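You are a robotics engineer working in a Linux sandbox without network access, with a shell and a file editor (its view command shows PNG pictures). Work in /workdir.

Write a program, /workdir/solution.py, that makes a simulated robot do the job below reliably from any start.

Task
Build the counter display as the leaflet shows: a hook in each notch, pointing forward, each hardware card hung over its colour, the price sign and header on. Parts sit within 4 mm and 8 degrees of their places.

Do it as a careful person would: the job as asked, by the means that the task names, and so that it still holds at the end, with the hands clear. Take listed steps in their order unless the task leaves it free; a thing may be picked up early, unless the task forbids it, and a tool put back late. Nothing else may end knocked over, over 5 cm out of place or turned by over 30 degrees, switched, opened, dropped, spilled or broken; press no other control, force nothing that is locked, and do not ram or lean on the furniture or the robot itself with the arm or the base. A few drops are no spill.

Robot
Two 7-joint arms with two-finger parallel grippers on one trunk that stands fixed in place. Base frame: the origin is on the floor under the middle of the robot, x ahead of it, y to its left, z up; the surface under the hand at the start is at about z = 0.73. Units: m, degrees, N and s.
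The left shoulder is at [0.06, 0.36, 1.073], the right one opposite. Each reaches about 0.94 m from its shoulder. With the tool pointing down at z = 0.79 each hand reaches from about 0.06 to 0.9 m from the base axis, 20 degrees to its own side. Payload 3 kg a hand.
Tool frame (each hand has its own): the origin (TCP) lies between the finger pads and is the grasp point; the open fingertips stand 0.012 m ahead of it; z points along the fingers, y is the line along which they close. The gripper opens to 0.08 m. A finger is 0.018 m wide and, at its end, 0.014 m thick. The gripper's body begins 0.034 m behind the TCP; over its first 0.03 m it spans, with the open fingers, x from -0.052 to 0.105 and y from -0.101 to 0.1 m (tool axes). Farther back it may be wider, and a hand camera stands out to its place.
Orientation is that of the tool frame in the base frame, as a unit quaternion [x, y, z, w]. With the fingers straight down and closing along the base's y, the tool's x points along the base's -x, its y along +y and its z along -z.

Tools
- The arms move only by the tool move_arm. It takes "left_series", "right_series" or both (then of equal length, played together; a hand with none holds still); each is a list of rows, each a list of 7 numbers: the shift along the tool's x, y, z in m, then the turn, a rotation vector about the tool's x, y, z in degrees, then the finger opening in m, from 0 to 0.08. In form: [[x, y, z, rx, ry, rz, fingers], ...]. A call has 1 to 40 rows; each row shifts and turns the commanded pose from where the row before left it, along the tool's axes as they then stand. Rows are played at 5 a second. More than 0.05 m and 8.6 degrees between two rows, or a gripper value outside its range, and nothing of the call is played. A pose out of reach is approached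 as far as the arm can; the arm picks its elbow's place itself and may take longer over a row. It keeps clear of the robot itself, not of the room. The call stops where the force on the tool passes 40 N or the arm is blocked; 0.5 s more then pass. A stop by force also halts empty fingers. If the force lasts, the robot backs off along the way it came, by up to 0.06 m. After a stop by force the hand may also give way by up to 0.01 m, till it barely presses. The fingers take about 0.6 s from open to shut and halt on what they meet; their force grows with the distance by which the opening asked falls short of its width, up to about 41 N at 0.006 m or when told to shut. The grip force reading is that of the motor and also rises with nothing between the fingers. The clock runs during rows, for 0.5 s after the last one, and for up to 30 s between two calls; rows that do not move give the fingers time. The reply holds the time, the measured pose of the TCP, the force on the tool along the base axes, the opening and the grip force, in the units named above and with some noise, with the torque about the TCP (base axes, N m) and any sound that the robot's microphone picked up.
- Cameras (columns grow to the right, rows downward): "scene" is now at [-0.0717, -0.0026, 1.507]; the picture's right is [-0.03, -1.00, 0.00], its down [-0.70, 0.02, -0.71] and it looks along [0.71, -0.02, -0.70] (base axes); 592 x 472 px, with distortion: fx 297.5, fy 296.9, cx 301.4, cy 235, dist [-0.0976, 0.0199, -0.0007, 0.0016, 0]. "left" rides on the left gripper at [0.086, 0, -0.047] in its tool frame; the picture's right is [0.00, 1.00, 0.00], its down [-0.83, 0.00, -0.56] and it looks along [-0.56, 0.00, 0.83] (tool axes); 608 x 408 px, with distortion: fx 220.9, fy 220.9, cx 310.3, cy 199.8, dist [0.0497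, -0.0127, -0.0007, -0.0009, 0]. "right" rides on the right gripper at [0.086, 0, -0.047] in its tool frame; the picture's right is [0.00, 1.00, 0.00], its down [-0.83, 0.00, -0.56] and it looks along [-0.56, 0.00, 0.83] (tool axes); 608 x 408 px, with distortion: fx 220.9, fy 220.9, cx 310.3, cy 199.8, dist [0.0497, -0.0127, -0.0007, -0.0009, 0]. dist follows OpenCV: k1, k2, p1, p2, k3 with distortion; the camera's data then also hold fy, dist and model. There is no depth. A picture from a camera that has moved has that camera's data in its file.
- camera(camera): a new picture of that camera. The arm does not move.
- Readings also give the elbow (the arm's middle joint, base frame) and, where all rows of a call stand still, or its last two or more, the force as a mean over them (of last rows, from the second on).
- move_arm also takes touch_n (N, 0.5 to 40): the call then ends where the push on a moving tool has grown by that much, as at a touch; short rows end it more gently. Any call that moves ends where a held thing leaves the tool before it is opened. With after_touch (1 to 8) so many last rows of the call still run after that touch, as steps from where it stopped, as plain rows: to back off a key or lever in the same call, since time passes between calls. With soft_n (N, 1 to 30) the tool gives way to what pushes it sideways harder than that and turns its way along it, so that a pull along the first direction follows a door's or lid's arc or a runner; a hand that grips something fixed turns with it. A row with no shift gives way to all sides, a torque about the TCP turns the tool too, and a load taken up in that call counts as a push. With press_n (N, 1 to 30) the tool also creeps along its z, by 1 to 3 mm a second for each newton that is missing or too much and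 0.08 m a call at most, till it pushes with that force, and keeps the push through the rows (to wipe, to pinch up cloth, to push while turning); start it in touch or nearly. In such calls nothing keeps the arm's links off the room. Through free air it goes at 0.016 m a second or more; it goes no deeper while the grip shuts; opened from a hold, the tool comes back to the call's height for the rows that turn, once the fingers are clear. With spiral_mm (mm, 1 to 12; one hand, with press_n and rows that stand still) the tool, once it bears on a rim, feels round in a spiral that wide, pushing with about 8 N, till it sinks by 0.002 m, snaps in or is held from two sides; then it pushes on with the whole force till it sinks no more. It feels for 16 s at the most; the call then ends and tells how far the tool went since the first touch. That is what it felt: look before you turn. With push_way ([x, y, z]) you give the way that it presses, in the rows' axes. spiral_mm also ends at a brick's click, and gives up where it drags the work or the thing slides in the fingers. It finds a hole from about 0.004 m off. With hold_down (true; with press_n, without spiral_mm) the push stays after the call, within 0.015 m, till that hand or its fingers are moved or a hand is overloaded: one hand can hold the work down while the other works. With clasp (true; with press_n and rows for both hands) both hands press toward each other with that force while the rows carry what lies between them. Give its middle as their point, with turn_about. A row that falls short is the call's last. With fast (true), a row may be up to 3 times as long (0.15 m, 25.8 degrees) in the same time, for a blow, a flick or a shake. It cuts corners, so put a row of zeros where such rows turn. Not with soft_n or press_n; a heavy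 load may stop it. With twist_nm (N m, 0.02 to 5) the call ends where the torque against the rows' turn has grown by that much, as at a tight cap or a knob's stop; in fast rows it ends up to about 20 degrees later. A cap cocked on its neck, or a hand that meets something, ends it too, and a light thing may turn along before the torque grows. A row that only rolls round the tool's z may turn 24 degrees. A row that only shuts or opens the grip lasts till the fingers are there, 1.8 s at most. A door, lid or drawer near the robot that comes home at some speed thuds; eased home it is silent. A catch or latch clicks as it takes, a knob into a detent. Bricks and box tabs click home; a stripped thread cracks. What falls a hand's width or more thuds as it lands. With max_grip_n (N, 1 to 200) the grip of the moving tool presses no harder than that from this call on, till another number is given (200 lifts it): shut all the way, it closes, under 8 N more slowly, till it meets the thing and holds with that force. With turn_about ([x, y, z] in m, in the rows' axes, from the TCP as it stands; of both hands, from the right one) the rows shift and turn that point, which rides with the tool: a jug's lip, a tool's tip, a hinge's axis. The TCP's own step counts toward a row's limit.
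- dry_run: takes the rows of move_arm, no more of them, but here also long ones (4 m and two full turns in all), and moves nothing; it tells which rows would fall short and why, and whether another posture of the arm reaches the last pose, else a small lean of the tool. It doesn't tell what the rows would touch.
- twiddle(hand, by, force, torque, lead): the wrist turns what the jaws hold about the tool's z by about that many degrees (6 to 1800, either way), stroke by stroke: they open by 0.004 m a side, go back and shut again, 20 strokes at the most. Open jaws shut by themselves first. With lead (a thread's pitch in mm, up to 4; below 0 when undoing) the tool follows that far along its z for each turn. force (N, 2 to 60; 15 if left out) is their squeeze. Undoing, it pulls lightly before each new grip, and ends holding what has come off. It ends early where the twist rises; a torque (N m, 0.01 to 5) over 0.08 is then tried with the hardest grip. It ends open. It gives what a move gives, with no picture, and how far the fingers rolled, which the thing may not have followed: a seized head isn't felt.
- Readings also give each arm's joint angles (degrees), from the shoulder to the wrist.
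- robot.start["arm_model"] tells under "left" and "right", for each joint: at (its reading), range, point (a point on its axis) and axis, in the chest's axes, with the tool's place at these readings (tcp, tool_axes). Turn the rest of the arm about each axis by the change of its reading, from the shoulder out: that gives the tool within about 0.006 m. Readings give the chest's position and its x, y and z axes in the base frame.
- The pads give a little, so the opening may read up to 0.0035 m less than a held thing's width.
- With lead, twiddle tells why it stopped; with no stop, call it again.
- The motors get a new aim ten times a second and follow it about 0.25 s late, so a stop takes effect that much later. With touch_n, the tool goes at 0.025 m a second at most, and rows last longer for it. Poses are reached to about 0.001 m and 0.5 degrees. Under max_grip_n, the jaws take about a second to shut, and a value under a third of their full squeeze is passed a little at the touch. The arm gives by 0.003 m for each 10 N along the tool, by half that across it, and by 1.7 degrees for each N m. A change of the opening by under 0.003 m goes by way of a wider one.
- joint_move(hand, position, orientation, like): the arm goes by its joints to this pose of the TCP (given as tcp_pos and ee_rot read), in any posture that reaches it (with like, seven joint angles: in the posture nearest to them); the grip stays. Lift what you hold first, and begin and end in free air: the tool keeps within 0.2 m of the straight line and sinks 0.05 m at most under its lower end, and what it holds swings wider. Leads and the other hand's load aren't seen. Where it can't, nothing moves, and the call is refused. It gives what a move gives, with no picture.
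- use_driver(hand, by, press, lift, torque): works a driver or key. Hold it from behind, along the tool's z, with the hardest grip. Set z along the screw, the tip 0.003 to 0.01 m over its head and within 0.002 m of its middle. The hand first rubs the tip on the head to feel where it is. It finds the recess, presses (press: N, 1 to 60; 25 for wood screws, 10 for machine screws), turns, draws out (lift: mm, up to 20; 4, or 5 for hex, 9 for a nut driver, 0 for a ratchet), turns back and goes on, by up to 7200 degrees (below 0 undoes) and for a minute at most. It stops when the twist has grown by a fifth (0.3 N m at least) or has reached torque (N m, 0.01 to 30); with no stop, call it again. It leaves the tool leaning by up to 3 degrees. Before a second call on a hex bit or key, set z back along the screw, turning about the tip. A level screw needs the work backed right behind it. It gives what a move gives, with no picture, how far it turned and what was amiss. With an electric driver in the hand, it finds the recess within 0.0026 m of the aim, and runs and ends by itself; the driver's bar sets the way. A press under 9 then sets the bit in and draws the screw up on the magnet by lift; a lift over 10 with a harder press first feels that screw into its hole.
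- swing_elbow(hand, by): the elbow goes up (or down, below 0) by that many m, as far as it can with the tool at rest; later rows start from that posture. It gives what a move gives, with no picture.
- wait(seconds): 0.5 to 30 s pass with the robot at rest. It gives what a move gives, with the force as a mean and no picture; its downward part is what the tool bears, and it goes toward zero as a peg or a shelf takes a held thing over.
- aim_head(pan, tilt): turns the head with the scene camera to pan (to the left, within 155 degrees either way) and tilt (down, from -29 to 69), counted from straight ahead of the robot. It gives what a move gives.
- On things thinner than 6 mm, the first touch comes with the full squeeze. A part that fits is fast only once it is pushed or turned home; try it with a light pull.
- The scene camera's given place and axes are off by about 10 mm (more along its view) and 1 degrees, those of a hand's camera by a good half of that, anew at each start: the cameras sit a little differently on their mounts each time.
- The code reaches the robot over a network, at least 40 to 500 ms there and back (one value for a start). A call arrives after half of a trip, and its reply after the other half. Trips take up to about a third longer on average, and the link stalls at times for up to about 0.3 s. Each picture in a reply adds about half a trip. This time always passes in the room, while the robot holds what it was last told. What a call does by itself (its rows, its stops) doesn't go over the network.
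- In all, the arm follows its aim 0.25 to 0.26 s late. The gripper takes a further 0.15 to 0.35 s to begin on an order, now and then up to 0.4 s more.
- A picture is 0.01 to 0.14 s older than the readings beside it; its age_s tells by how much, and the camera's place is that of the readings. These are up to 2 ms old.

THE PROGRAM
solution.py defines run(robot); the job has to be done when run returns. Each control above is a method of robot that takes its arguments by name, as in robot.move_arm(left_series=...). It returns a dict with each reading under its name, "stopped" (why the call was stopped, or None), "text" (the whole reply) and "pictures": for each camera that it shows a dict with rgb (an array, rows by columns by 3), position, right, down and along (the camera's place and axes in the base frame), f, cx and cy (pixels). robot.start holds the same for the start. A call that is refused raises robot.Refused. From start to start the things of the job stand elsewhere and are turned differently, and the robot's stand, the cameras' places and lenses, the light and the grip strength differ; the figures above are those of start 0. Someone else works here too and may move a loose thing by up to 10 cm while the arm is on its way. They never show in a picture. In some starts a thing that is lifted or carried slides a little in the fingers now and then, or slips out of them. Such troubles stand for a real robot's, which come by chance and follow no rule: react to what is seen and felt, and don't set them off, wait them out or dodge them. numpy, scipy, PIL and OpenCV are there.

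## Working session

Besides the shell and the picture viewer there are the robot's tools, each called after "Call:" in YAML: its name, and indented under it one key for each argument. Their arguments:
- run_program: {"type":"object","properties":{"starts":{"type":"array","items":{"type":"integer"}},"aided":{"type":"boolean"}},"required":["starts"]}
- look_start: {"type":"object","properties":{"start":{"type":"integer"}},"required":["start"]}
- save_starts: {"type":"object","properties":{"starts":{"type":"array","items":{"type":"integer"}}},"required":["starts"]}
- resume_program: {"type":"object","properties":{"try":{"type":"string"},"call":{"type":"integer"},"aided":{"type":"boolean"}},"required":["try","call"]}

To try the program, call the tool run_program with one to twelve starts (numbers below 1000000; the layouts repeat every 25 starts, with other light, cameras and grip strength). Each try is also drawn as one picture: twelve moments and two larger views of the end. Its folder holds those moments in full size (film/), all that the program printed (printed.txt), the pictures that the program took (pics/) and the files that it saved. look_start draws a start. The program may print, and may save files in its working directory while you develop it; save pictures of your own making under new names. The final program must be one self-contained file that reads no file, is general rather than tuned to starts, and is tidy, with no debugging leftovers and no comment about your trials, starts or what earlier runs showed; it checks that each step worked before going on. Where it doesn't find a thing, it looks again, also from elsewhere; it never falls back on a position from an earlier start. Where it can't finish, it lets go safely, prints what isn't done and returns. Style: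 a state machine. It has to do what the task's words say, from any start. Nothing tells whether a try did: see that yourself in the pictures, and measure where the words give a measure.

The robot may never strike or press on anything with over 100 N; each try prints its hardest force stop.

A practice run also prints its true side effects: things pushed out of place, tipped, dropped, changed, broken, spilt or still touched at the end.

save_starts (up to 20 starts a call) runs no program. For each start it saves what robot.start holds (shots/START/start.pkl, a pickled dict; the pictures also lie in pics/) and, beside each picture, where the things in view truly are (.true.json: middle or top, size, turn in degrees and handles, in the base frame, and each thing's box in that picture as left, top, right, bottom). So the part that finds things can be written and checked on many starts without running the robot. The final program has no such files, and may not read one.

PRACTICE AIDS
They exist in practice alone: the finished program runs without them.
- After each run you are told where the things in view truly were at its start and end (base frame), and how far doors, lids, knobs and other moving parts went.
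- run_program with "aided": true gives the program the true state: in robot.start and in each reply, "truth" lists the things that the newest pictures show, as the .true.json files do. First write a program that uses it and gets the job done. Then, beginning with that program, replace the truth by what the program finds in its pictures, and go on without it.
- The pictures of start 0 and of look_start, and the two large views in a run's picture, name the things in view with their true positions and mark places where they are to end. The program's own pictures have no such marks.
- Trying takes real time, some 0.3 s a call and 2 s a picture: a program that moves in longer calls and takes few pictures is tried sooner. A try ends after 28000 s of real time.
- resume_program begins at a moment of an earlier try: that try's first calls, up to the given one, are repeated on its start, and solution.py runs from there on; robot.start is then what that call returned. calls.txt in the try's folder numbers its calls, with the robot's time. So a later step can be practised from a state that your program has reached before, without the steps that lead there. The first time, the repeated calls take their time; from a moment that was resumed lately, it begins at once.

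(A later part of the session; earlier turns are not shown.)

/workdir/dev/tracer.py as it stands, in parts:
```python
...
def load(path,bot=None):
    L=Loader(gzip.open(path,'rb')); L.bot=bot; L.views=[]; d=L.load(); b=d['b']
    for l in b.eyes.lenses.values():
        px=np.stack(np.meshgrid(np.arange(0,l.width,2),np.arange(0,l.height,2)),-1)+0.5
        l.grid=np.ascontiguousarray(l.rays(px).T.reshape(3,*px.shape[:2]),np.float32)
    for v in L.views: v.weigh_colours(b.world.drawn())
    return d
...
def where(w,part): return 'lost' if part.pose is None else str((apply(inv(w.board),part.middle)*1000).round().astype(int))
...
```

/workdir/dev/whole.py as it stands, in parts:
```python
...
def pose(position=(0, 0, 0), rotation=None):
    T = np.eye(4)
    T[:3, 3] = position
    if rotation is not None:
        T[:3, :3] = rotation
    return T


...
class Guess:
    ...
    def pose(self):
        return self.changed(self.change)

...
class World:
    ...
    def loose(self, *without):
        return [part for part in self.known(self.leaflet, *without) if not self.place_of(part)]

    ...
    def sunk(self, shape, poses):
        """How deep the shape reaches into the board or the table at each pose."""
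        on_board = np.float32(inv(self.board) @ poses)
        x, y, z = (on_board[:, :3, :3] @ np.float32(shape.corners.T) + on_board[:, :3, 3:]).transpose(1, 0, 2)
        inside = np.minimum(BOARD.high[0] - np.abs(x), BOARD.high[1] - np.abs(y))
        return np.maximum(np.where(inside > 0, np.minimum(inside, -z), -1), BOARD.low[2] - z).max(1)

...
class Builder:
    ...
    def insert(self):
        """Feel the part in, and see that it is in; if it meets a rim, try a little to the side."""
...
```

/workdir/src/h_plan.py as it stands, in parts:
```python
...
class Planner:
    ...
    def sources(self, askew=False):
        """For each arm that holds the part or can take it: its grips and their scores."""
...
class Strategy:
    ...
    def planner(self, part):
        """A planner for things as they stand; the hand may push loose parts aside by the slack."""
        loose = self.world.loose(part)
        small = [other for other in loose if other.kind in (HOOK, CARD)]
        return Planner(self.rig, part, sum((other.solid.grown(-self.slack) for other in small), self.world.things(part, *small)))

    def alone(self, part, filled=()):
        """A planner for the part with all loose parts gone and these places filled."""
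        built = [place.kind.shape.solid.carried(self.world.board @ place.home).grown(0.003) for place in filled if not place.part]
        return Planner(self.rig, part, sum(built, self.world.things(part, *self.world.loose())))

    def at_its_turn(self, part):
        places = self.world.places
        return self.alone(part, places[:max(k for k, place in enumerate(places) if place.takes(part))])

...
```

```bash
cd /workdir && awk '/^LEG right post: post/{f=1} f' runs/012_start43/printed.txt | cut -c1-200 | head -n 34; echo; awk '/^LEG right post: post/{f=1} f' runs/012_start32/printed.txt | cut -c1-200 | head -n 26;  awk '/^LEG right post: post/{f=1} f' runs/012_start73/printed.txt | cut -c1-200 | head -n 26
```

```text
LEG right post: post[ 99 320  96] w18 left (tilt 45 az -0 cam +0.7) -> left post (tilt 45 az -0 cam +0.7) real 578 cpu 83
  approach #110 t=232
    follow #114 post 1v trust 1.1 g/a 2.3 a 3316 e 0.59/199 d 1.1 moved 1.5 1.3 err [ 0.7 -0.7  3. ] (yaw -90.0 tilt 0)
    follow #116 post 2v trust 0.8 g/a 2.1 a 7002 e 0.52/368 d 0.5 moved 1.4 0.8 err [ 0.4 -0.8  1.6] (yaw -90.0 tilt 0)
    hand #124 1v trust -0.1 g/a 0.4 a 6303 e 0.80/125 d 1.0 slid [ 0.8 -0.1 -0.4  0.1 -0.5  0. ] err [-0.5  0.   1.7] (yaw -90.0 tilt 0)
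  carry #124 t=264
    hand #127 1v trust 0.1 g/a 0.6 a 6321 e 0.84/125 d 1.0 slid [ 1.   0.1 -0.5  0.  -0.4  0.1] err [ 0.4 -0.2  1.5] (yaw -90.0 tilt 1)
  watch #127 t=269
    observer dist 262 elev 0 az -100 along-y 0.98
    hand #130 2v trust -0.4 g/a 0.1 a 8680 e 0.61/588 d 0.9 slid [ 1.2  0.2 -0.6 -0.2 -0.4  0.3] err [ 0.6 -0.4  1.7] (yaw -90.0 tilt 1)
    gauge 2v seat [-0.7 -0.4  1.3  0.2 -0.2  0. ] part-seat [ 1.7  1.5 62.4  0.   0.8 -0.2] d 0.7 err [ 0.7 -0.4  2.6] (yaw -90.0 tilt 1)
    hand #136 2v trust -0.2 g/a 0.3 a 8646 e 0.67/577 d 0.9 slid [-0.1 -0.  -0.   0.  -0.   0.3] err [0.3 0.2 2.2] (yaw -90.0 tilt 0)
    gauge 2v seat [-0.7 -0.4  1.3  0.1 -0.2  0. ] part-seat [ 0.3  1.1 41.7  0.3  0.2 -0.1] d 0.7 err [0.4 0.4 2.9] (yaw -90.0 tilt 0)
    touch #140 short [-0.   0.4 35.7] F [-0.7  1.  -0.3] [7. 1. 1.]
    hand #147 2v trust -0.2 g/a 0.3 a 8589 e 0.66/572 d 0.9 slid [-0.3 -0.2  0.1 -0.  -0.2 -0.2] err [ 0.2 -0.2  3.1] (yaw -89.0 tilt 1)
    gauge 2v seat [-0.6 -0.5  1.1  0.2 -0.2  0. ] part-seat [ 0.2  0.8 42.6 -0.3  0.2  0.4] d 0.7 err [ 0.4 -0.1  3.6] (yaw -89.0 tilt 1)
    touch #151 short [ 0.6 -0.5 37. ] F [-0.3  1.5  0.3] [17.  4.  0.]
    hand #158 2v trust -0.2 g/a 0.3 a 8558 e 0.61/576 d 0.9 slid [-0.5  0.1  0.2  0.5 -0.3 -0.4] err [ 0.1 -0.3  2.4] (yaw -90.0 tilt 0)
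    gauge 2v seat [-0.8 -0.4  0.8  0.2 -0.1  0. ] part-seat [ 2.  -0.4 41.7 -0.  -0.   0.8] d 0.7 err [ 0.2 -0.2  2.4] (yaw -90.0 tilt 0)
    touch #162 short [-0.5 -0.5 38.3] F [-0.7  0.2  0.3] [8. 9. 2.]
    hand #169 2v trust -0.2 g/a 0.3 a 8562 e 0.64/601 d 0.9 slid [ 0.1  0.1 -0.1 -0.2 -0.  -0.1] err [0.  0.5 2.6] (yaw -91.0 tilt 0)
    gauge 2v seat [-0.9 -0.5  0.9  0.1 -0.2  0.1] part-seat [-2.8 -0.7 42.1  0.   0.1 -0.3] d 0.7 err [0.1 0.5 2.9] (yaw -91.0 tilt 0)
    touch #173 short [-0.8 -0.1 36.9] F [1.  0.6 0.5] [ 4. -4.  3.]
    hand #180 2v trust -0.1 g/a 0.4 a 9095 e 0.64/592 d 0.9 slid [-0.5  0.1  0.2 -0.6  0.9  0.4] err [0.1 0.2 2.9] (yaw -91.0 tilt 1)
    gauge 2v seat [-0.8 -0.2  1.   0.1 -0.2  0.1] part-seat [ 0.1  1.5 41.8 -0.2 -1.2 -1. ] d 0.7 err [0.1 0.  2.7] (yaw -91.0 tilt 1)
    touch #184 short [-0.5 -0.6 35.6] F [-0.7 -1.  -0.4] [-17.   3.   1.]
    hand #191 2v trust -0.1 g/a 0.4 a 9017 e 0.64/573 d 0.9 slid [ 0.   0.2  0.   0.1 -0.2 -0.1] err [ 0.2 -0.1  2.5] (yaw -89.0 tilt 0)
    gauge 2v seat [-0.8 -0.7  0.8  0.1 -0.1  0. ] part-seat [ 0.3 -2.2 42.1  0.4 -0.2  0.4] d 0.7 err [ 0.3 -0.1  2.9] (yaw -89.0 tilt 0)
    touch #195 short [ 0.9 -0.7 41.4] F [0.3 0.  0.3] [-1. -3. -2.]
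    hand #202 2v trust -0.1 g/a 0.4 a 8961 e 0.59/557 d 0.9 slid [-0.2  0.1  0.3  0.5  0.  -0.5] err [0.2 0.3 2.7] (yaw -90.0 tilt 1)
    gauge 2v seat [-0.3 -0.4  1.1  0.1 -0.2 -0. ] part-seat [ 5.8  1.1 42.  -0.3  0.3  1.3] d 0.7 err [0.3 0.4 3.1] (yaw -90.0 tilt 1)
    touch #206 short [-0.6 -1.3 41.2] F [-0.5  0.7  0.2] [-4.  1. -1.]
    hand #213 2v trust -0.0 g/a 0.5 a 9046 e 0.59/604 d 0.9 slid [-0.3 -0.1  0.2 -0.8 -0.   0.5] err [ 0.1 -0.3  2. ] (yaw -91.0 tilt 1)
    gauge 2v seat [-1.  -0.3  1.1  0.1 -0.1  0.1] part-seat [-4.8  0.3 42.3 -0.8  0.3 -1.9] d 0.7 err [ 0.2 -0.3  2.3] (yaw -91.0 tilt 1)

LEG right post: post[ 99 241  96] w12 left (tilt 60 az -0 cam +0.9) -> right post (tilt 60 az -0 cam +0.9) real 288 cpu 41
  approach #56 t=129
    follow #60 post 1v trust 0.7 g/a 2.8 a 1357 e 0.51/244 d 0.6 moved 0.9 0.1 err [ 0.6 -1.2  0.1] (yaw -90.0 tilt 0)
    follow #62 post 2v trust 1.0 g/a 2.0 a 2777 e 0.55/461 d 0.5 moved 0.5 0.1 err [ 0.3 -1.2  0.5] (yaw -90.0 tilt 0)
    hand #67 1v trust 0.1 g/a 0.6 a 988 e 0.61/188 d 2.1 slid [ 0.1  0.8  0.2  0.1 -0.1  0.4] err [ 0.5 -0.9  0.1] (yaw -90.0 tilt 0)
  carry #67 t=156
    hand #69 1v trust 1.1 g/a 1.6 a 983 e 0.58/186 d 2.1 slid [-0.4  0.7  0.3 -0.1 -0.   0.3] err [ 0.2 -0.8  0. ] (yaw -90.0 tilt 0)
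  watch #69 t=160
    observer dist 260 elev 0 az -100 along-y 0.98
    hand #72 2v trust 1.0 g/a 1.5 a 3582 e 0.60/666 d 1.5 slid [ 0.3  0.3  0.2  1.4 -0.1 -0.3] err [ 0.4 -0.3  0.2] (yaw -90.0 tilt 0)
    gauge 2v seat [-0.5 -0.2  1.8 -0.1  0.1  0.1] part-seat [ 0.   0.4 62.8  1.2  0.   1.8] d 0.9 err [0.4 0.3 1.6] (yaw -90.0 tilt 0)
    hand #78 2v trust 1.4 g/a 1.9 a 3581 e 0.64/656 d 1.5 slid [ 0.2 -0.2  0.2  0.  -0.1  0.1] err [-0.3  0.4  1.3] (yaw -91.0 tilt 1)
    gauge 2v seat [-0.6 -0.1  2.  -0.2  0.1  0.1] part-seat [ 0.6 -0.2 43.5  0.5 -0.1  0.3] d 0.9 err [-0.2  1.   2.5] (yaw -91.0 tilt 1)
    touch #82 short [-0.2 -0.3 41.1] F [0.6 0.5 0.8] [-1. -4.  3.]
    hand #89 2v trust 1.4 g/a 1.9 a 3565 e 0.60/652 d 1.5 slid [-0.2  0.  -0.1 -0.  -0.1  0.2] err [0.3 1.2 2.5] (yaw -92.0 tilt 2)
    gauge 2v seat [-0.6 -0.   2.2 -0.2  0.1  0.1] part-seat [ 0.2 -0.  42.1  0.3 -0.1 -0.5] d 0.9 err [0.4 1.3 2.3] (yaw -92.0 tilt 2)
    touch #93 short [-0.2 -0.3 40.9] F [-0.8  0.   1.3] [-2. -3.  4.]
    hand #100 2v trust 1.3 g/a 1.8 a 3592 e 0.67/652 d 1.5 slid [-0.2  0.4  0.1  0.3 -0.1 -0.5] err [0.4 0.7 2.7] (yaw -91.0 tilt 2)
    gauge 2v seat [-0.8 -0.3  2.  -0.1  0.1  0.1] part-seat [ 2.7 -1.3 42.2 -0.6 -0.1  0.8] d 0.9 err [0.6 0.6 3.2] (yaw -91.0 tilt 2)
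    touch #104 short [ 0.1  0.  41. ] F [-0.2  0.8  0.3] [ 2. -3. -2.]
    hand #111 2v trust 1.2 g/a 1.7 a 3474 e 0.63/660 d 1.5 slid [-0.2 -0.1  0.3 -0.4  0.3  0.7] err [0.5 0.9 2.7] (yaw -93.0 tilt 2)
    gauge 2v seat [-0.6 -0.4  2.1 -0.2  0.1  0.1] part-seat [-2.   0.4 41.1  0.8  0.  -1.3] d 0.9 err [0.2 1.4 2.3] (yaw -93.0 tilt 2)
    touch #115 short [ 0.3 -0.7 40.2] F [ 1.3 -0.2  1.1] [ 2. -2.  0.]
    hand #122 2v trust 1.3 g/a 1.8 a 3395 e 0.62/660 d 1.5 slid [-0.9  0.1 -0.   1.   0.6  0.1] err [0.8 2.6 1.8] (yaw -91.0 tilt 2)
    gauge 2v seat [-0.5  0.1  2.2 -0.2  0.   0.1] part-seat [-0.1  2.7 41.8  0.7 -0.6  1.2] d 0.9 err [0.1 3.1 2. ] (yaw -91.0 tilt 2)
    touch #126 short [ 0.6 -0.2 39.5] F [-0.1  0.7 -0.6] [-1.  0. -1.]
LEG right post: post[100 241  96] w12 right (tilt 60 az 1 cam +0.9) -> right post (tilt 60 az -0 cam +0.9) real 400 cpu 48
  approach #82 t=170
    follow #86 post 1v trust 1.5 g/a 2.9 a 1600 e 0.65/255 d 0.6 moved 1.4 1.1 err [ 0.  -1.3  0.6] (yaw -90.0 tilt 0)
    follow #88 post 2v trust 1.4 g/a 1.9 a 3360 e 0.64/490 d 0.5 moved 0.2 0.2 err [ 0.  -1.5  0.8] (yaw -90.0 tilt 0)
    hand #96 1v trust -1.0 g/a -0.5 a 1265 e 0.62/189 d 2.0 slid [ 0.3  0.7 -0.8 -0.   0.6  0.2] err [ 0.5 -0.3  1.1] (yaw -90.0 tilt 0)
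  carry #96 t=195
    hand #98 1v trust 0.8 g/a 1.3 a 1306 e 0.60/189 d 2.0 slid [-0.5  0.7 -0.1 -0.1  0.1  0.2] err [-0.5 -0.   0.2] (yaw -90.0 tilt 0)
  watch #98 t=198
    observer dist 263 elev 0 az 100 along-y 0.98
    hand #101 2v trust 0.6 g/a 1.1 a 3712 e 0.58/662 d 1.5 slid [-0.2  0.5  0.3  1.2  0.  -0.9] err [-0.4 -1.6 -0.2] (yaw -90.0 tilt 0)
    gauge 2v seat [-0.2 -0.2  0.5 -0.1 -0.2 -0.1] part-seat [ 1.1 -1.1 63.1 -0.  -0.1  2.2] d 0.9 err [-0.3 -2.1  1. ] (yaw -90.0 tilt 0)
    hand #107 2v trust 0.9 g/a 1.4 a 3708 e 0.56/664 d 1.6 slid [-0.2 -0.1  0.2 -0.2  0.   0.2] err [-0.  -1.   0.5] (yaw -92.0 tilt 0)
    gauge 2v seat [-0.1  0.1  1.2 -0.2 -0.2 -0. ] part-seat [-0.6 -0.1 42.5  0.5  0.3 -0.1] d 1.0 err [ 0.  -0.5  1.1] (yaw -92.0 tilt 0)
    touch #111 short [-0.3  0.2 34.3] F [-0.9 -0.4 -1.4] [-4. -2.  3.]
    hand #118 2v trust 0.9 g/a 1.4 a 3725 e 0.60/663 d 1.5 slid [-0.5  0.2  0.4  0.1  0.  -0.4] err [-0.6 -1.5  1.1] (yaw -92.0 tilt 0)
    gauge 2v seat [-0.2 -0.2  0.9 -0.1 -0.2 -0. ] part-seat [ 0.1  1.1 42.5  0.3 -0.3  0.7] d 1.2 err [-0.4 -0.8  1.7] (yaw -92.0 tilt 0)
    touch #122 short [-0.4  0.4 35.3] F [0.  0.6 1. ] [-3. -1. -1.]
    hand #129 2v trust 0.8 g/a 1.3 a 3725 e 0.68/646 d 1.6 slid [-0.1  0.2  0.1 -0.3 -0.3 -0.3] err [-0.3 -1.1  1.4] (yaw -92.0 tilt 1)
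    gauge 2v seat [-0.1 -0.3  1.  -0.2 -0.2 -0. ] part-seat [ 2.2 -1.4 42.5 -0.7  0.3  0.1] d 1.1 err [-0.3 -1.3  1.8] (yaw -92.0 tilt 1)
    touch #133 short [-0.8  0.4 35.5] F [0.  0.5 0.6] [ 0. -1.  1.]
    hand #140 2v trust 0.9 g/a 1.4 a 3661 e 0.56/662 d 1.3 slid [-0.7  0.1  0.2 -0.1  0.2 -0.7] err [-0.1 -2.2  1. ] (yaw -92.0 tilt 0)
    gauge 2v seat [-0.3 -0.4  1.  -0.1 -0.2 -0.1] part-seat [-2.9 -1.2 42.1 -1.   0.1  0.4] d 0.8 err [-0.5 -2.2  1.4] (yaw -92.0 tilt 0)
    touch #144 short [ 1.  -0.3 35.2] F [ 1.2 -1.9  0.2] [-11. -17.   3.]
    hand #151 2v trust 0.9 g/a 1.4 a 3785 e 0.62/656 d 1.6 slid [-0.1 -0.2  0.4 -0.4  0.2  0.1] err [ 0.3 -2.3  1.7] (yaw -92.0 tilt 0)
    gauge 2v seat [-0.1 -0.1  1.1 -0.1 -0.2 -0. ] part-seat [ 0.7  2.8 42.5  0.2 -0.2 -0.1] d 1.1 err [ 0.4 -1.9  2. ] (yaw -92.0 tilt 0)
    touch #155 short [ 0.5 -0.2 40.7] F [ 1.3 -0.3  0.3] [-5. -7.  1.]
```

```bash
cd /workdir && awk '/^LEG price sign/{f=1} /^LEG crossbar/{f=0} f' runs/012_start52/printed.txt | cut -c1-170 | head -n 34; echo; awk '/^LEG hook over green: hook\[-198/{f=1} /^LEG hook over blue/{f=0} f' runs/012_start43/printed.txt | cut -c1-170 | head -n 56
```

```text
LEG price sign: price sign[-101 -300   21] w4 right (tilt 15 az 98 cam -0.3) -> price sign (tilt 15 az 90 cam -0.3) real 1103 cpu 58
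  approach #221 t=383
    follow #227 price sign 1v trust 3.4 g/a 4.0 a 971 e 0.95/226 d 1.6 moved 0.8 1.8 err [ 0.5 -0.2  0.6] (yaw -90.0 tilt 0)
    follow #229 price sign 2v trust 3.3 g/a 3.8 a 2587 e 0.92/467 d 1.1 moved 0.8 1.8 err [ 0.5 -0.4  0.8] (yaw -90.0 tilt 0)
    hand #237 1v trust 0.9 g/a 1.4 a 3629 e 0.81/222 d 0.8 slid [-0.2 -1.6 -0.1 -0.  -0.8  1.2] err [ 1.4 -0.4  1.4] (yaw -90.0 tilt 1)
  carry #237 t=408
    hand #240 1v trust 1.8 g/a 2.3 a 3476 e 0.78/223 d 0.5 slid [ 0.1  0.5 -0.2  0.1  1.2  0.4] err [ 1.9 -0.4  1.9] (yaw -89.0 tilt 1)
  watch #240 t=412
    observer dist 220 elev 1 az 119 along-y 0.47
    hand #243 2v trust 1.2 g/a 1.7 a 4861 e 0.66/400 d 0.5 slid [ 0.2  0.  -0.2 -0.2 -0.5 -0.2] err [0.8 0.5 1. ] (yaw -89.0 tilt 1)
    gauge 2v seat [ 0.   0.1  0.5 -0.1  0.5 -0.1] part-seat [-1.6 -1.8 36.  -1.  -0.6  0.1] d 0.4 err [ 0.7 -0.9  0.8] (yaw -89.0 tilt 1)
    hand #249 2v trust 1.5 g/a 2.0 a 4916 e 0.76/418 d 0.7 slid [-0.2 -0.1 -0.8  0.   0.1  0.1] err [ 1.3 -1.1  2.2] (yaw -89.0 tilt 0)
    gauge 2v seat [ 0.   0.1  0.5 -0.1  0.3 -0. ] part-seat [ 0.4 -0.5 14.7 -0.6  0.1  0. ] d 0.4 err [ 1.3 -1.7  1.5] (yaw -89.0 tilt 0)
    touch #253 short [-0.3  0.4 13.5] F [-0.2  0.4  0.4] [1. 0. 1.]
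    hand #260 2v trust 1.5 g/a 2.0 a 4863 e 0.78/418 d 0.7 slid [-0.4 -0.1 -0.7  0.1 -0.2  0. ] err [ 1. -2.  2.] (yaw -89.0 tilt 1)
    gauge 2v seat [ 0.   0.3  0.6 -0.1  0.3 -0. ] part-seat [ 0.  -0.2 15.3  0.2 -0.  -0. ] d 0.4 err [ 1.  -2.2  1.2] (yaw -89.0 tilt 1)
    touch #264 short [ 0.6 -0.6 12. ] F [ 0.3 -1.9 -0.7] [-3.  2.  0.]
    hand #271 2v trust 1.5 g/a 2.0 a 4864 e 0.76/418 d 0.8 slid [-0.1  0.1 -0.4 -0.1 -0.5  0. ] err [ 0.9 -1.8  1.4] (yaw -89.0 tilt 1)
    gauge 2v seat [ 0.1  0.2  0.3 -0.1  0.3 -0. ] part-seat [-0.1  0.1 15.   0.2  0.3 -0.1] d 0.4 err [ 0.9 -2.   0.6] (yaw -89.0 tilt 1)
    touch #275 short [ 0.7  0.3 13.6] F [ 0.5  0.4 -0.2] [ 1.  2. -2.]
    hand #282 2v trust 1.5 g/a 2.0 a 4824 e 0.77/416 d 0.8 slid [-0.2  0.1 -1.  -0.  -0.3 -0.1] err [ 0.9 -2.   1.3] (yaw -88.0 tilt 1)
    gauge 2v seat [-0.1  0.   0.7 -0.   0.3  0. ] part-seat [-1.   0.1 14.9 -0.2  0.2  0.2] d 0.4 err [ 0.9 -2.2  0.9] (yaw -88.0 tilt 1)
    touch #286 short [-0.5 -0.4 13.4] F [-0.2  0.1  0.7] [ 0. -1.  1.]
    hand #293 2v trust 1.5 g/a 2.0 a 4899 e 0.76/419 d 0.7 slid [-0.4  0.2 -0.3 -0.1 -0.1 -0. ] err [ 1.  -2.1  1.7] (yaw -89.0 tilt 1)
    gauge 2v seat [-0.3 -0.   0.6 -0.1  0.3  0. ] part-seat [-0.7  2.  14.9  0.1  0.4  0.3] d 0.4 err [ 1.  -2.3  0.8] (yaw -89.0 tilt 1)
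    touch #297 short [ 1.  -0.6 13.1] F [ 0.2 -0.2  0.3] [ 1. -2.  0.]
    hand #304 2v trust 1.4 g/a 1.9 a 4865 e 0.75/415 d 0.8 slid [-0.6 -0.3 -0.9 -0.  -0.  -0.1] err [ 1.4 -1.7  2.4] (yaw -89.0 tilt 0)
    gauge 2v seat [ 0.1  0.3  0.6 -0.   0.3  0. ] part-seat [-0.6 -2.4 14.8 -0.5 -0.3 -0. ] d 0.4 err [ 1.4 -1.4  1.7] (yaw -89.0 tilt 0)
    touch #308 short [ 0.3 -0.3  4.6] F [-0.2 -0.2  0.3] [-7.  0. -9.]
    hand #310 2v trust 0.9 g/a 1.4 a 4279 e 0.73/318 d 1.4 slid [ 2.2  0.2  0.   0.4 -2.6  0.7] err [ 1.1 -2.7  0.8] (yaw -89.0 tilt 1)
    gauge 2v seat [ 0.1  0.   0.4 -0.   0.2  0. ] part-seat [ 0.3 -3.5  0.1  1.3 -0.3 -0.9] d 0.7 err [ 1.1 -2.8  0.8] (yaw -89.0 tilt 1)
  verify #312 t=490
    follow #314 price sign 2v trust 3.2 g/a 4.1 a 2337 e 0.89/468 d 1.1 moved 0.5 0.5 err [0.8 0.2 0.6] (yaw -89.0 tilt 0)
    gauge 2v seat [-0.   0.3  0.1 -0.1  0.5 -0. ] part-seat [-0.1 -1.   0.1  0.  -0.8  0.4] d 0.4 err [0.8 0.1 0.5] (yaw -89.0 tilt 0)

LEG hook over green: hook[-198  255   -2] w21 right (tilt 60 az -0 cam +0.9) -> hook over green (tilt 30 az 89 cam -0.5) real 2685 cpu 134
  approach #644 t=943
    follow #647 hook 1v trust 0.9 g/a 3.6 a 1222 e 0.53/405 d 0.5 moved 0.9 0.8 err [2.2 0.6 1.3] (yaw -73.0 tilt 90)
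    follow #649 hook 2v trust 1.0 g/a 3.4 a 2938 e 0.54/806 d 0.4 moved 0.5 0.1 err [1.9 0.6 1.7] (yaw -73.0 tilt 90)
    hand #657 1v trust 1.6 g/a 2.5 a 2427 e 0.63/397 d 0.6 slid [ 1.3 -0.6 -0.6  0.1  1.6  0.3] err [1.1 0.4 3.4] (yaw -100.0 tilt 90)
  carry #657 t=964
    hand #660 1v trust 0.4 g/a 0.9 a 2480 e 0.64/393 d 0.7 slid [-1.9  0.1 -1.5  0.1 -5.1 -1.1] err [ 1.3 -1.   1.5] (yaw -90.0 tilt 1)
  watch #660 t=969
    observer dist 158 elev 14 az 136 along-y 0.69
    hand #663 2v trust 0.2 g/a 0.7 a 3817 e 0.44/687 d 0.6 slid [ 0.2  0.2 -1.7 -0.   2.3 -0.5] err [ 1.1 -4.4  0. ] (yaw -90.0 tilt 1)
    gauge 2v seat [ 0.1 -0.1  0.9 -0.1 -0.2 -0.1] part-seat [ 0.3 -1.5 51.7  0.2 -1.2  0.7] d 0.4 err [ 1.1 -4.4  0.4] (yaw -90.0 tilt 1)
    hand #669 2v trust 0.4 g/a 1.2 a 3452 e 0.43/632 d 0.6 slid [ 0.8  0.1 -1.1  0.4  0.8 -0.5] err [ 1.8 -6.3  0.6] (yaw -90.0 tilt 2)
    gauge 2v seat [ 0.1 -0.2  1.5 -0.1 -0.3 -0.2] part-seat [ 0.1 -1.3 29.2 -0.3 -0.6  0.9] d 0.4 err [ 1.9 -6.3  0.4] (yaw -90.0 tilt 2)
    touch #672 short [-0.7 -0.8 17.4] F [ 0.5  0.5 -1.1] [-3.  7. -3.]
    hand #679 2v trust 0.8 g/a 1.3 a 3468 e 0.55/642 d 0.6 slid [-1.1 -0.1  0.  -1.7 -4.8  1.2] err [ 1.2 -4.2  2.4] (yaw -91.0 tilt 3)
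    gauge 2v seat [-0.  -0.3  1.5 -0.  -0.5 -0.1] part-seat [-0.4  3.5 31.1  4.7  2.4 -1. ] d 0.4 err [ 1.3 -3.7  2.3] (yaw -91.0 tilt 3)
  carry #680 t=990
    hand #684 1v trust 0.5 g/a 1.0 a 2639 e 0.67/393 d 0.6 slid [ 0.8 -0.  -0.5  0.  -0.   0.2] err [ 1.3 -3.9  2. ] (yaw -90.0 tilt 3)
  watch #684 t=996
    observer dist 158 elev 14 az 136 along-y 0.69
    hand #687 2v trust 0.4 g/a 0.9 a 3770 e 0.59/675 d 0.5 slid [ 0.5  0.3 -0.9 -0.3 -0.5  0.3] err [ 1.9 -3.8  2.7] (yaw -90.0 tilt 3)
    gauge 2v seat [-0.  -0.   1.4 -0.1 -0.2 -0. ] part-seat [ 0.  -1.  49.6 -0.2  0.1  0. ] d 0.4 err [ 1.8 -3.9  2.8] (yaw -90.0 tilt 3)
    hand #693 2v trust 0.9 g/a 1.4 a 3525 e 0.54/652 d 0.5 slid [ 0.5  0.3  0.   0.1 -1.   0.1] err [ 1.6 -4.9  2.6] (yaw -90.0 tilt 3)
    gauge 2v seat [-0.1 -0.3  1.3 -0.2 -0.4 -0. ] part-seat [-0.  -0.  28.3  1.6 -0.  -0.7] d 0.4 err [ 1.6 -4.2  2.3] (yaw -90.0 tilt 3)
    hand #699 2v trust 0.6 g/a 2.5 a 1862 e 0.49/350 d 1.0 slid [ 0.3  0.   0.1 -0.5  2.6 -0.1] err [ 1.1 -4.1  1.8] (yaw -89.0 tilt 5)
    gauge 2v seat [ 0.3 -0.3  1.7  0.2 -0.2 -0.2] part-seat [ 0.1 -0.2  5.4 -3.8  0.2  0.6] d 0.6 err [ 1.3 -4.4  1.9] (yaw -89.0 tilt 5)
  verify #701 t=1017
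    follow #703 hook 2v trust 1.6 g/a 3.9 a 2257 e 0.64/624 d 0.8 moved 5.3 14.9 err [ 0.9 -1.5  1.9] (yaw -89.0 tilt 16)
    gauge 2v seat [ 0.1 -0.2  1.1 -0.1 -0.3 -0.1] part-seat [ 0.   5.4  2.7 14.8 -0.6  1.9] d 0.4 err [ 1.  -0.7  1.5] (yaw -89.0 tilt 16)
    gauge 3v seat [-0.   0.2  0.8 -0.1 -0.1 -0.1] part-seat [ 0.2  5.7  2.5 14.1 -1.1  1.2] d 0.3 err [1.1 0.  1.2] (yaw -89.0 tilt 16)
the hook sits badly and is taken again
LEG hook over green: hook[ 56 -96 180] w21 right (tilt 29 az 89 cam -0.5) -> hook over green (tilt 15 az 90 cam -0.3) real 2952 cpu 140
  approach #707 t=1024
    follow #710 hook 1v trust 2.1 g/a 3.5 a 1243 e 0.73/292 d 1.1 moved 3.6 2.8 err [ 0.5 -3.   3.1] (yaw -89.0 tilt 16)
LEG hook over green: hook[ 55 -99 182] w21 right (tilt 27 az 93 cam -0.5) -> hook over green (tilt 15 az 90 cam -0.3) real 2968 cpu 141
  approach #710 t=1029
    follow #712 hook 1v trust 1.8 g/a 3.7 a 1270 e 0.69/302 d 1.1 moved 1.4 2.0 err [ 1.  -4.2  3.6] (yaw -89.0 tilt 16)
    follow #714 hook 2v trust 1.7 g/a 2.9 a 2306 e 0.66/504 d 0.7 moved 0.2 1.1 err [ 0.8 -4.3  3.6] (yaw -89.0 tilt 16)
    hand #720 1v trust 0.1 g/a 0.6 a 2686 e 0.54/377 d 0.6 slid [-2.2 -0.3  0.7  0.8  5.2 -0.8] err [ 0.8 -1.7  2.8] (yaw -88.0 tilt 16)
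  carry #720 t=1043
    hand #722 1v trust 1.0 g/a 1.5 a 2930 e 0.65/373 d 0.6 slid [-1.2  0.2  1.8 -0.2 -1.1 -0.4] err [ 0.6 -1.6  3. ] (yaw -90.0 tilt 1)
  watch #722 t=1045
    observer dist 198 elev 32 az 136 along-y 0.61
    hand #725 2v trust 1.0 g/a 1.6 a 3604 e 0.54/629 d 0.5 slid [-0.5 -0.2  1.2  0.2  0.1  0. ] err [0.9 0.2 1.8] (yaw -90.0 tilt 1)
    gauge 2v seat [-0.   0.1  0.9 -0.  -0.4 -0. ] part-seat [ 0.3  2.5 48.   1.2  0.   0.9] d 0.3 err [0.9 0.6 1.6] (yaw -90.0 tilt 1)
    hand #731 2v trust 1.4 g/a 2.0 a 3510 e 0.60/605 d 0.5 slid [-0.1 -0.2  0.2 -0.1  0.8 -0.1] err [0.8 0.7 2.2] (yaw -91.0 tilt 1)
    gauge 2v seat [ 0.1  0.5  0.8 -0.1 -0.3 -0. ] part-seat [-0.1  0.3 28.5 -1.  -0.5  0.1] d 0.3 err [0.8 0.9 2.1] (yaw -91.0 tilt 1)
    hand #737 2v trust 1.3 g/a 3.0 a 1705 e 0.60/352 d 0.9 slid [ 0.5  0.1 -0.4 -0.8  0.9 -0.3] err [ 0.8 -0.6  1.7] (yaw -91.0 tilt 0)
    gauge 2v seat [ 1.   0.2  1.6 -0.1 -0.2  0.1] part-seat [-0.2  0.8  3.9 -0.   0.4  0.4] d 0.5 err [0.8 0.  1.3] (yaw -91.0 tilt 0)
  verify #739 t=1067
    follow #741 hook 2v trust 1.8 g/a 3.4 a 1972 e 0.67/569 d 0.7 moved 1.9 1.0 err [ 1.1 -1.3  2.3] (yaw -90.0 tilt 0)
    gauge 2v seat [ 0.1  0.2  0.8  0.  -0.4 -0. ] part-seat [ 0.1 -0.6  0.9  0.2 -0.9  1.2] d 0.4 err [ 1.1 -0.3  1.4] (yaw -90.0 tilt 0)
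```

```bash
cd /workdir && awk '/^LEG hook over blue: hook\[-120  275/{f=1} /^LEG hook over blue: hook\[ -5/{f=0} f' runs/012_start66/printed.txt | cut -c1-170 | head -n 34; echo; awk '/^LEG yellow card: yellow card\[ 129 -399/{f=1} /^LEG yellow card: yellow card\[ 129 -398/{f=0} f' runs/012_start66/printed.txt | cut -c1-170 | head -n 20; awk '/^LEG right post: green card\[ 159/{f=1} /^LEG right post: red card\[178/{f=0} f' runs/012_start66/printed.txt | cut -c1-170 | head -n 20
```

```text
LEG hook over blue: hook[-120  275   12] w21 right (tilt 15 az -30 cam +0.3) -> hook over blue (tilt 15 az 91 cam +0.3) real 2324 cpu 97
  approach #547 t=804
    follow #551 hook 1v trust -4.3 g/a -3.8 a 1180 e 0.01/399 d 4.7 moved 6.1 128.8 err [-63.4 -52.2   0.2] (yaw 167.0 tilt 0)
    follow #554 hook 2v trust -2.7 g/a -2.2 a 1641 e 0.02/652 d 1.9 moved 9.7 117.9 err [-69.9 -49.5   5.1] (yaw 169.0 tilt 0)
    follow #556 hook 3v trust -2.7 g/a -2.2 a 2568 e 0.09/975 d 1.0 moved 17.6 105.1 err [-55.2 -56.8  15.5] (yaw 169.0 tilt 0)
    search hook 3 views trust 1.1 g/a 2.2 a 67 e 0.71/59 d 8.6 [ 84  96 177] err [ 30.  195.7   0.1] (yaw -90.0 tilt 2)

LEG yellow card: yellow card[ 129 -399    8] w44 right (tilt 15 az -18 cam -0.3) -> [-75. 250.   7.] (tilt 15 az 30 cam -0.3) real 3424 cpu 128
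  approach #788 t=1176
    follow #795 yellow card 1v trust -0.2 g/a 0.3 a 5385 e 0.67/563 d 0.3 moved 0.4 0.1 err [ 0.6 -1.9  1.2] (yaw 162.0 tilt 90)
    follow #795 yellow card 1v trust -0.2 g/a 0.3 a 5385 e 0.67/563 d 0.3 moved 0.4 0.1 err [ 0.6 -1.9  1.2] (yaw 162.0 tilt 90)
    follow #795 yellow card 1v trust -0.2 g/a 0.3 a 5385 e 0.67/563 d 0.3 moved 0.4 0.1 err [ 0.6 -1.9  1.2] (yaw 162.0 tilt 90)
    search yellow card 1 views none lost 
  search #795 t=1189
    search yellow card 3 views trust 1.9 g/a 2.4 a 9596 e 0.79/1368 d 0.5 [ 129 -398    8] err [ 0.4 -1.5  0.8] (yaw 162.0 tilt 90)
LEG right post: green card[ 159 -177    7] w31~~ right (tilt 27 az 51 cam -0.4) -> [ -60. -225.    7.] (tilt 25 az 90 cam -0.4) real 320 cpu 48
  approach #62 t=139
    follow #67 green card 1v trust 2.6 g/a 3.1 a 6188 e 0.73/489 d 0.3 moved 0.7 0.3 err [ 1.  -1.1  0.9] (yaw -62.0 tilt 90)
    follow #69 green card 2v trust 2.6 g/a 3.1 a 14499 e 0.70/952 d 0.2 moved 0.4 0.2 err [ 0.8 -1.2  1.2] (yaw -62.0 tilt 90)
grip: the green card is not in the fingers as it should be: they stand at 0.0 mm
  recover #76 t=168
    follow #85 red card 3v trust 0.3 g/a 2.5 a 7089 e 0.33/1222 d 0.7 moved 20.6 20.4 err [ 1.8 -6.9  5.3] (yaw -96.0 tilt 77)
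    follow #85 green card 3v trust 2.2 g/a 2.7 a 9719 e 0.69/1307 d 0.5 moved 12.7 18.1 err [ 0.3 -1.3  0.7] (yaw -44.0 tilt 90)
    follow #85 red card 3v trust 1.2 g/a 2.7 a 7068 e 0.47/1179 d 0.7 moved 23.6 31.0 err [ 1.6 -5.4 10.8] (yaw -96.0 tilt 77)
LEG right post: red card[179 -97  16] w46~ right (tilt 27 az -17 cam +0.4) -> [ -90. -225.    7.] (tilt 45 az -0 cam +0.7) real 393 cpu 50
  approach #85 t=182
    follow #88 red card 1v trust 2.8 g/a 3.3 a 6787 e 0.85/696 d 0.5 moved 10.7 9.2 err [ 0.1 -1.3  1.1] (yaw -96.0 tilt 77)
```

```bash
cd /workdir && cat dev/t_st.py; ls runs/012_start43/state*_choose.pk | tail -n 12; cat dev/t_plan.py | head -60
```

```text
import sys; sys.path.insert(0,'/workdir/dev')
from tracer import *
d=load(sys.argv[1]); b=d['b']; w=b.world; S=b.strategy
place=next(p for p in w.places if not p.part); part=[p for p in w.loose() if place.takes(p)][0]
print(place.name,where(w,part),part.pose[2,:3])
P=S.planner(part); sites=sites_at(w,place); src=P.any_sources(); end=P.endings(sites)
for n,o in (('src',src),('end',end)):
    for a,g,sc in o:
        k=distinct(g,sc,40); print(n,a.side,len(g),[(int(g.widths[i]*1000),tuple(np.round(g.poses[i,:3,2],2).tolist()),round(float(sc[i]),1)) for i in k if g.poses[i,:3,0].sum()>0])
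for rest in part.kind.stable:
    poses,m=P.spots(P.things,rest); a,c=P.promise(src,poses),P.promise(end,poses); print(rest[2,:3],len(poses),np.isfinite(a).sum(),np.isfinite(c).sum(),np.isfinite(a+c).sum(),(a+c+m).max())
t=time.time(); l=P.by_stop(src,end); print(l and (l.destination.pose[2,:3],l.score),time.time()-t)
runs/012_start43/state0874_choose.pk
runs/012_start43/state0920_choose.pk
runs/012_start43/state0949_choose.pk
runs/012_start43/state0972_choose.pk
runs/012_start43/state1008_choose.pk
runs/012_start43/state1048_choose.pk
runs/012_start43/state1072_choose.pk
runs/012_start43/state1104_choose.pk
runs/012_start43/state1136_choose.pk
runs/012_start43/state1180_choose.pk
runs/012_start43/state1220_choose.pk
runs/012_start43/state1232_choose.pk
from fake import *
import os
def layout(n):
    w=World(); rig=Rig(Fake(n),w); load_truth(w,truth(n)); f='/workdir/dev/lay%d.pkl'%n
    if os.path.exists(f):
        w.board,w.leaflet.pose,ps=pickle.load(open(f,'rb'))
        for p,T in zip(w.parts,ps): p.pose=T
    else: w.leaflet.pose=w.board@shift(0.215,0.03,-0.004)@turn(Y,30)
    w.plinth=w.board
    for a in rig.arms: rig.readings[a.side+'_joint angles']=np.degrees(a.parked)
    return w,rig
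def loc(w,x): return '(%d,%d)'%tuple((apply(inv(w.board),x)*1000).round()[:2])
if __name__=='__main__':
  for n in map(int,sys.argv[1:]):
    w,rig=layout(n); B=w.board; out=[]; t0=time.time(); S=Strategy(rig); skip=set(); legs=0
    for it in range(26):
        place=next((p for p in w.places if not p.part and p not in skip),None)
        if not place: break
        e=S.errand(place)
        if not e: out.append('NONE '+place.name); skip.add(place); continue
        leg=e[1]; p=leg.part; d=leg.destination; legs+=1
        old=w.place_of(p)
        if old: old.part=None
        if d.place is not place:
            out.append('%s%s%s>%s'%(p.name,loc(w,p.middle),'' if leg.grip.firm[0] else '~' if np.allclose(leg.grip.takes,leg.grip.poses) else '~~',d.place.name if d.place else loc(w,apply(d.pose,p.shape.middle))))
        p.pose=d.pose
        if d.place: d.place.part=p
    print(n,'%.0fs'%(time.time()-t0),legs,'legs;','; '.join(out),flush=True)
```

```bash
cd /workdir/dev && python t_plan.py 18; cat > t_st2.py <<'EOF'
import sys; sys.path.insert(0,'/workdir/dev')
from tracer import *
d=load(sys.argv[1]); b=d['b']; w=b.world; S=b.strategy
print('; '.join(p.name+where(w,p) for p in w.parts))
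part=[p for p in w.loose() if p.name==sys.argv[2]][0]
print(where(w,part),part.pose[:3,:3].round(3).tolist(),'sunk',w.sunk(part.shape,part.pose[None]))
for n,P in (('now',S.planner(part)),('alone',S.alone(part)),('turn',S.at_its_turn(part))):
    for ask in (False,True):
        t=time.time(); src=P.sources(ask)
        print(n,ask,[(a.side,len(g),round(float(sc.max()),2)) for a,g,sc in src],'%.1fs'%(time.time()-t))
EOF
python t_st2.py ../runs/012_start43/state1048_choose.pk "yellow card"; python t_st2.py ../runs/012_start43/state0110_choose.pk "yellow card"; python - <<'EOF'
import json,glob
for f in glob.glob('/workdir/shots/18/pics/*scene*.true.json'):
    d=json.load(open(f)); 
    for t in (d if isinstance(d,list) else d.get('things',d)): print(t['name'],t.get('centre') or t.get('middle'),t.get('yaw'),t.get('tilt'),t.get('size'))
EOF
```

```text
18 35s 20 legs; hook(211,329)~>(-15,250); hook(-23,346)>(-105,325); hook(95,403)>(-105,325); hook(-15,250)>(-120,300); hook(-198,254)~>(-150,200); yellow card(176,-401)>(-105,-200); blue card(-197,-114)>(-105,-200)
crossbar[ 86   0 179]; header[-124   32   33]; post[ 86 151 112]; post[  85 -150  114]; price sign[23 -1 37]; red card[ 54 102 133]; yellow card[ 175 -401    6]; blue card[-197 -113   -1]; green card[  37 -254    8]; hook[ 56 -33 179]; hook[  56 -102  178]; hook[ 56 102 178]; hook[ 56  34 178]
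[ 175 -401    6] [[-0.52, -0.854, 0.019], [-0.005, 0.025, 1.0], [-0.854, 0.52, -0.018]] sunk [-0.]
now False [] 0.3s
now True [] 0.1s
alone False [] 0.0s
alone True [] 0.1s
turn False [] 0.0s
turn True [] 0.1s
crossbar[-66 -63  20]; header[-124   32   33]; post[ 99 240  96]; post[ 99 320  96]; price sign[-100 -300   21]; red card[  15 -404    8]; yellow card[ 175 -401    6]; blue card[-197 -113   -1]; green card[  37 -254    8]; hook[-24 346  12]; hook[-198  255   -2]; hook[210 329  -2]; hook[ 93 403  12]
[ 175 -401    6] [[-0.52, -0.854, 0.019], [-0.005, 0.025, 1.0], [-0.854, 0.52, -0.018]] sunk [-0.]
now False [] 0.3s
now True [] 0.1s
alone False [] 0.0s
alone True [] 0.0s
turn False [] 0.0s
turn True [] 0.0s
display post [0.825, 0.11, 0.835] -90.0 0 [0.018, 0.018, 0.191]
display post [0.825, 0.19, 0.835] -90.0 0 [0.018, 0.018, 0.191]
display crossbar [0.659, -0.193, 0.76] -95.0 0 [0.324, 0.024, 0.024]
display hook [0.702, 0.216, 0.752] -80.0 0 [0.016, 0.08, 0.025]
display hook [0.936, 0.199, 0.738] 96.0 90 [0.016, 0.08, 0.025]
display hook [0.82, 0.273, 0.752] 47.0 0 [0.016, 0.08, 0.025]
display hook [0.527, 0.124, 0.738] -73.0 90 [0.016, 0.08, 0.025]
red hardware card [0.74, -0.534, 0.747] -62.0 90 [0.046, 0.014, 0.092]
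yellow hardware card [0.901, -0.531, 0.744] 180.0 90 [0.046, 0.014, 0.092]
blue hardware card [0.528, -0.244, 0.738] 117.0 85 [0.046, 0.014, 0.092]
green hardware card [0.762, -0.384, 0.747] -1.0 90 [0.046, 0.014, 0.092]
price sign [0.625, -0.43, 0.761] -90.0 0 [0.07, 0.004, 0.042]
header sign [0.602, -0.098, 0.773] 88.0 0 [0.324, 0.024, 0.066]
counter display board [0.725, -0.13, 0.746] -90.0 0 [0.88, 0.34, 0.032]
display plinth [0.787, -0.13, 0.766] -90.0 0 [0.34, 0.11, 0.052]
```

```bash
cd /workdir/dev && for s in 55 32 54; do python tt.py 012_start$s hook card | grep -v "insert\|release" | cut -c1-250 | tail -n 16; echo; done; sed -n 255,275p ../src/f_z_find.py
```

```text
0319_choose   hook [  55 -103  177] y-89 t1
0400_choose   hook [ 55 -35 177] y-90 t1
0443_verify   hook [ 57  33 182] y-91 t1 | hook [ 57  33 181] y-91 t1
0445_choose   hook [ 55  33 177] y-90 t1 | hook [ 55 -35 177] y-90 t1 | hook [  55 -103  177] y-89 t1
0516_verify   hook [ 54 102 183] y-90 t2 | hook [ 55 102 183] y-90 t2
0518_choose   hook [  55 -103  177] y-89 t1 | hook [ 55 102 177] y-90 t2
0556_choose   red [ 56 102 132] y-92 t1
0626_verify   yellow [ 54  33 135] y91 t9 | yellow [ 54  33 134] y91 t9
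0633_choose   hook [ 55  33 175] y-90 t6 | hook [ 54 -35 176] y-90 t4 | hook [  55 -103  176] y-90 t5 | hook [ 55 102 176] y-90 t6 | red [ 57 102 130] y-92 t2 | yellow [ 49  33 130] y93 t1
0778_choose   hook [ 54  33 175] y-90 t7 | hook [ 54 -35 175] y-90 t6 | hook [  53 -102  176] y-90 t6 | red [ 56 102 130] y-92 t2 | yellow [ 48  33 129] y93 t2 | blue [ 53 -35 130] y90 t2
0958_choose   hook [  54 -103  175] y-90 t6 | green [  50 -103  130] y89 t1
1148_choose   hook [ 54  32 176] y-89 t4 | hook [ 53 -35 176] y-90 t5 | hook [  54 -103  175] y-90 t6 | hook [ 54 101 175] y-90 t6 | red [ 63 100 131] y-91 t3 | green [  53 -103  130] y93 t2

0466_choose   hook [  56 -102  177] y-90 t2
0507_choose   hook [ 56 -34 177] y-90 t2 | hook [  56 -102  177] y-90 t2
0545_verify   hook [ 55  34 185] y-90 t4 | hook [ 55  33 185] y-90 t4
0547_choose   hook [ 56  34 177] y-90 t2 | hook [ 56 -34 177] y-90 t2 | hook [  56 -102  177] y-90 t2
0606_choose   hook [ 56 102 177] y-90 t2
0664_choose   red [ 56 102 132] y87 t3
0700_verify   yellow [ 57  35 134] y90 t2 | yellow [ 57  34 134] y90 t2
0702_choose   hook [ 54 101 176] y-90 t5 | hook [ 55  34 176] y-90 t5 | hook [ 54 -34 176] y-90 t4 | hook [  55 -102  176] y-90 t5 | red [ 55 102 130] y87 t3 | yellow [ 56  34 131] y90 t1
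0817_verify   yellow [ 57  34 130] y90 t2 | yellow [ 57  34 130] y90 t1
0819_choose   hook [ 55 101 176] y-90 t6 | hook [ 55 -34 176] y-90 t6 | yellow [ 57  34 130] y90 t2 | blue [ 55 -34 130] y90 t2
0859_choose   hook [ 55  34 175] y-90 t6 | hook [ 55 -34 175] y-90 t6 | hook [  55 -102  175] y-90 t6 | green [  57 -102  130] y90 t2
0894_verify   blue [ 56 -33 132] y90 t2 | blue [ 56 -33 132] y90 t1
0896_choose   hook [ 55 101 176] y-90 t4 | hook [ 55  34 176] y-90 t4 | hook [ 55 -34 176] y-90 t4 | hook [  55 -102  176] y-90 t4 | red [ 55 102 131] y87 t3 | yellow [ 57  34 131] y90 t2 | blue [ 54 -34 131] y90 t1 | green [  57 -102  131] y90 t2

0320_choose   hook [  55 -102  177] y-90 t2
0381_choose   hook [ 56 -35 178] y-89 t0 | hook [  55 -102  177] y-90 t2
0421_choose   hook [  55 -102  177] y-90 t2 | hook [ 56  33 177] y-90 t2
0565_choose   hook [ 55 101 177] y-90 t1
0600_verify   red [ 58 101 133] y88 t4 | red [ 58 101 134] y88 t4
0602_choose   hook [ 55 101 177] y-90 t2 | red [ 56 101 132] y88 t2
0641_choose   hook [ 54 -35 177] y-89 t1 | hook [  54 -102  176] y-90 t3 | hook [ 54  33 176] y-90 t3 | hook [ 54 101 176] y-90 t3 | red [ 54 101 131] y88 t2 | yellow [ 55  33 131] y91 t1
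0698_choose   hook [ 54 -35 176] y-90 t4 | hook [  54 -102  176] y-90 t4 | hook [ 53  33 176] y-90 t4 | hook [ 53 101 176] y-90 t4 | yellow [ 54  33 131] y91 t2 | blue [ 53 -35 131] y88 t1
0743_choose   hook [  53 -102  176] y-90 t4 | green [  53 -103  131] y88 t2
0778_verify   yellow [ 55  34 131] y91 t2 | yellow [ 55  34 131] y91 t1
0780_choose   hook [ 53 -34 176] y-90 t5 | hook [  53 -102  176] y-90 t5 | hook [ 53  33 176] y-90 t5 | hook [ 54 101 176] y-90 t5 | red [ 54 102 131] y88 t2 | yellow [ 55  33 131] y91 t2 | blue [ 53 -34 130] y88 t2 | green [  53 -102  131] y88 t2

        best = self.improve(best, [T for _, T in fits[:4]], sights)
        best = self.improve(best, [self.lowered(self.straightened(T)) for T in (best.pose, *[T for _, T in fits[:2]])], sights)
        for hop in range(20):
            trust = self.trust(best) if self.supported(best.pose, 0.006) else -1
            if hop >= 3 and trust > 1.3 or hop >= 6 and trust < -0.5:
                break
            start = self.loosely(best.pose, 2 + hop % 3 * 1.5, 0.01)
            T = start.changed(start.spread * self.random.standard_normal(6))
            best = self.improve(best, [self.lowered(T) if hop % 2 else T], sights)
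        rivals = sorted((T for T in self.variants(best.pose) if self.supported(T, 0.008)), key=lambda T: -self.gain(T, sights)[0])
        return self.levelled(self.improve(best, rivals[:3], sights), sights)

    def levelled(self, guess, sights):
        """The fit with the part set straight on the ground, unless the edges speak against that."""
        T = self.straightened(guess.pose)
        depth = self.world.sunk(self.shape, T[None])[0]
        if gap(T, guess.pose)[1] > 12 or abs(depth) > 0.005:
            return guess
        level = Guess(self.shape, moved(T, Z * depth), spread_of((3, 3, 0.4), (0.1, 0.1, 5)))
        return level if self.polish(level, sights).edge_support > 0.95 * guess.edge_support else guess
```

View /workdir/start0/pics/000_scene.png

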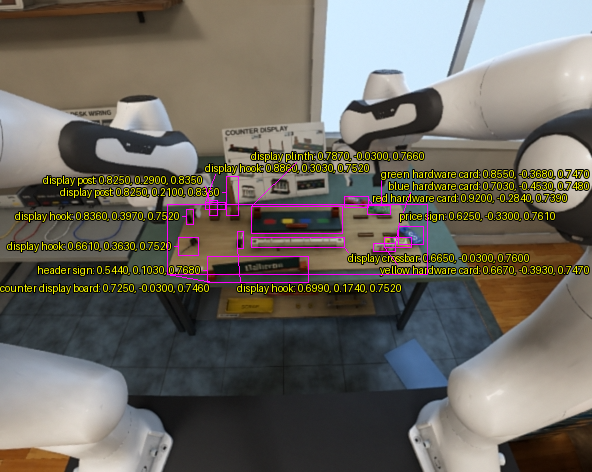

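```bash
cd /workdir && ls; ls v | head -30; ls runs/002_start1 runs/002_start1/pics | head -60
```

```text
build.py
dev
mon.py
pics
runs
shots
solution.py
src
start0
tr.py
tr2.py
up.py
v
a.png
a1.png
a2.png
b.png
c.png
d00.png
d01.png
d02.png
d03.png
d04.png
d05.png
d06.png
d07.png
d08.png
d09.png
d10.png
d11.png
d12.png
d13.png
d14.png
d15.png
d16.png
d17.png
d18.png
d19.png
d20.png
d21.png
d22.png
d23.png
d24.png
runs/002_start1:
pics

runs/002_start1/pics:
000_left.json
000_left.png
000_right.json
000_right.png
000_scene.json
000_scene.png
```

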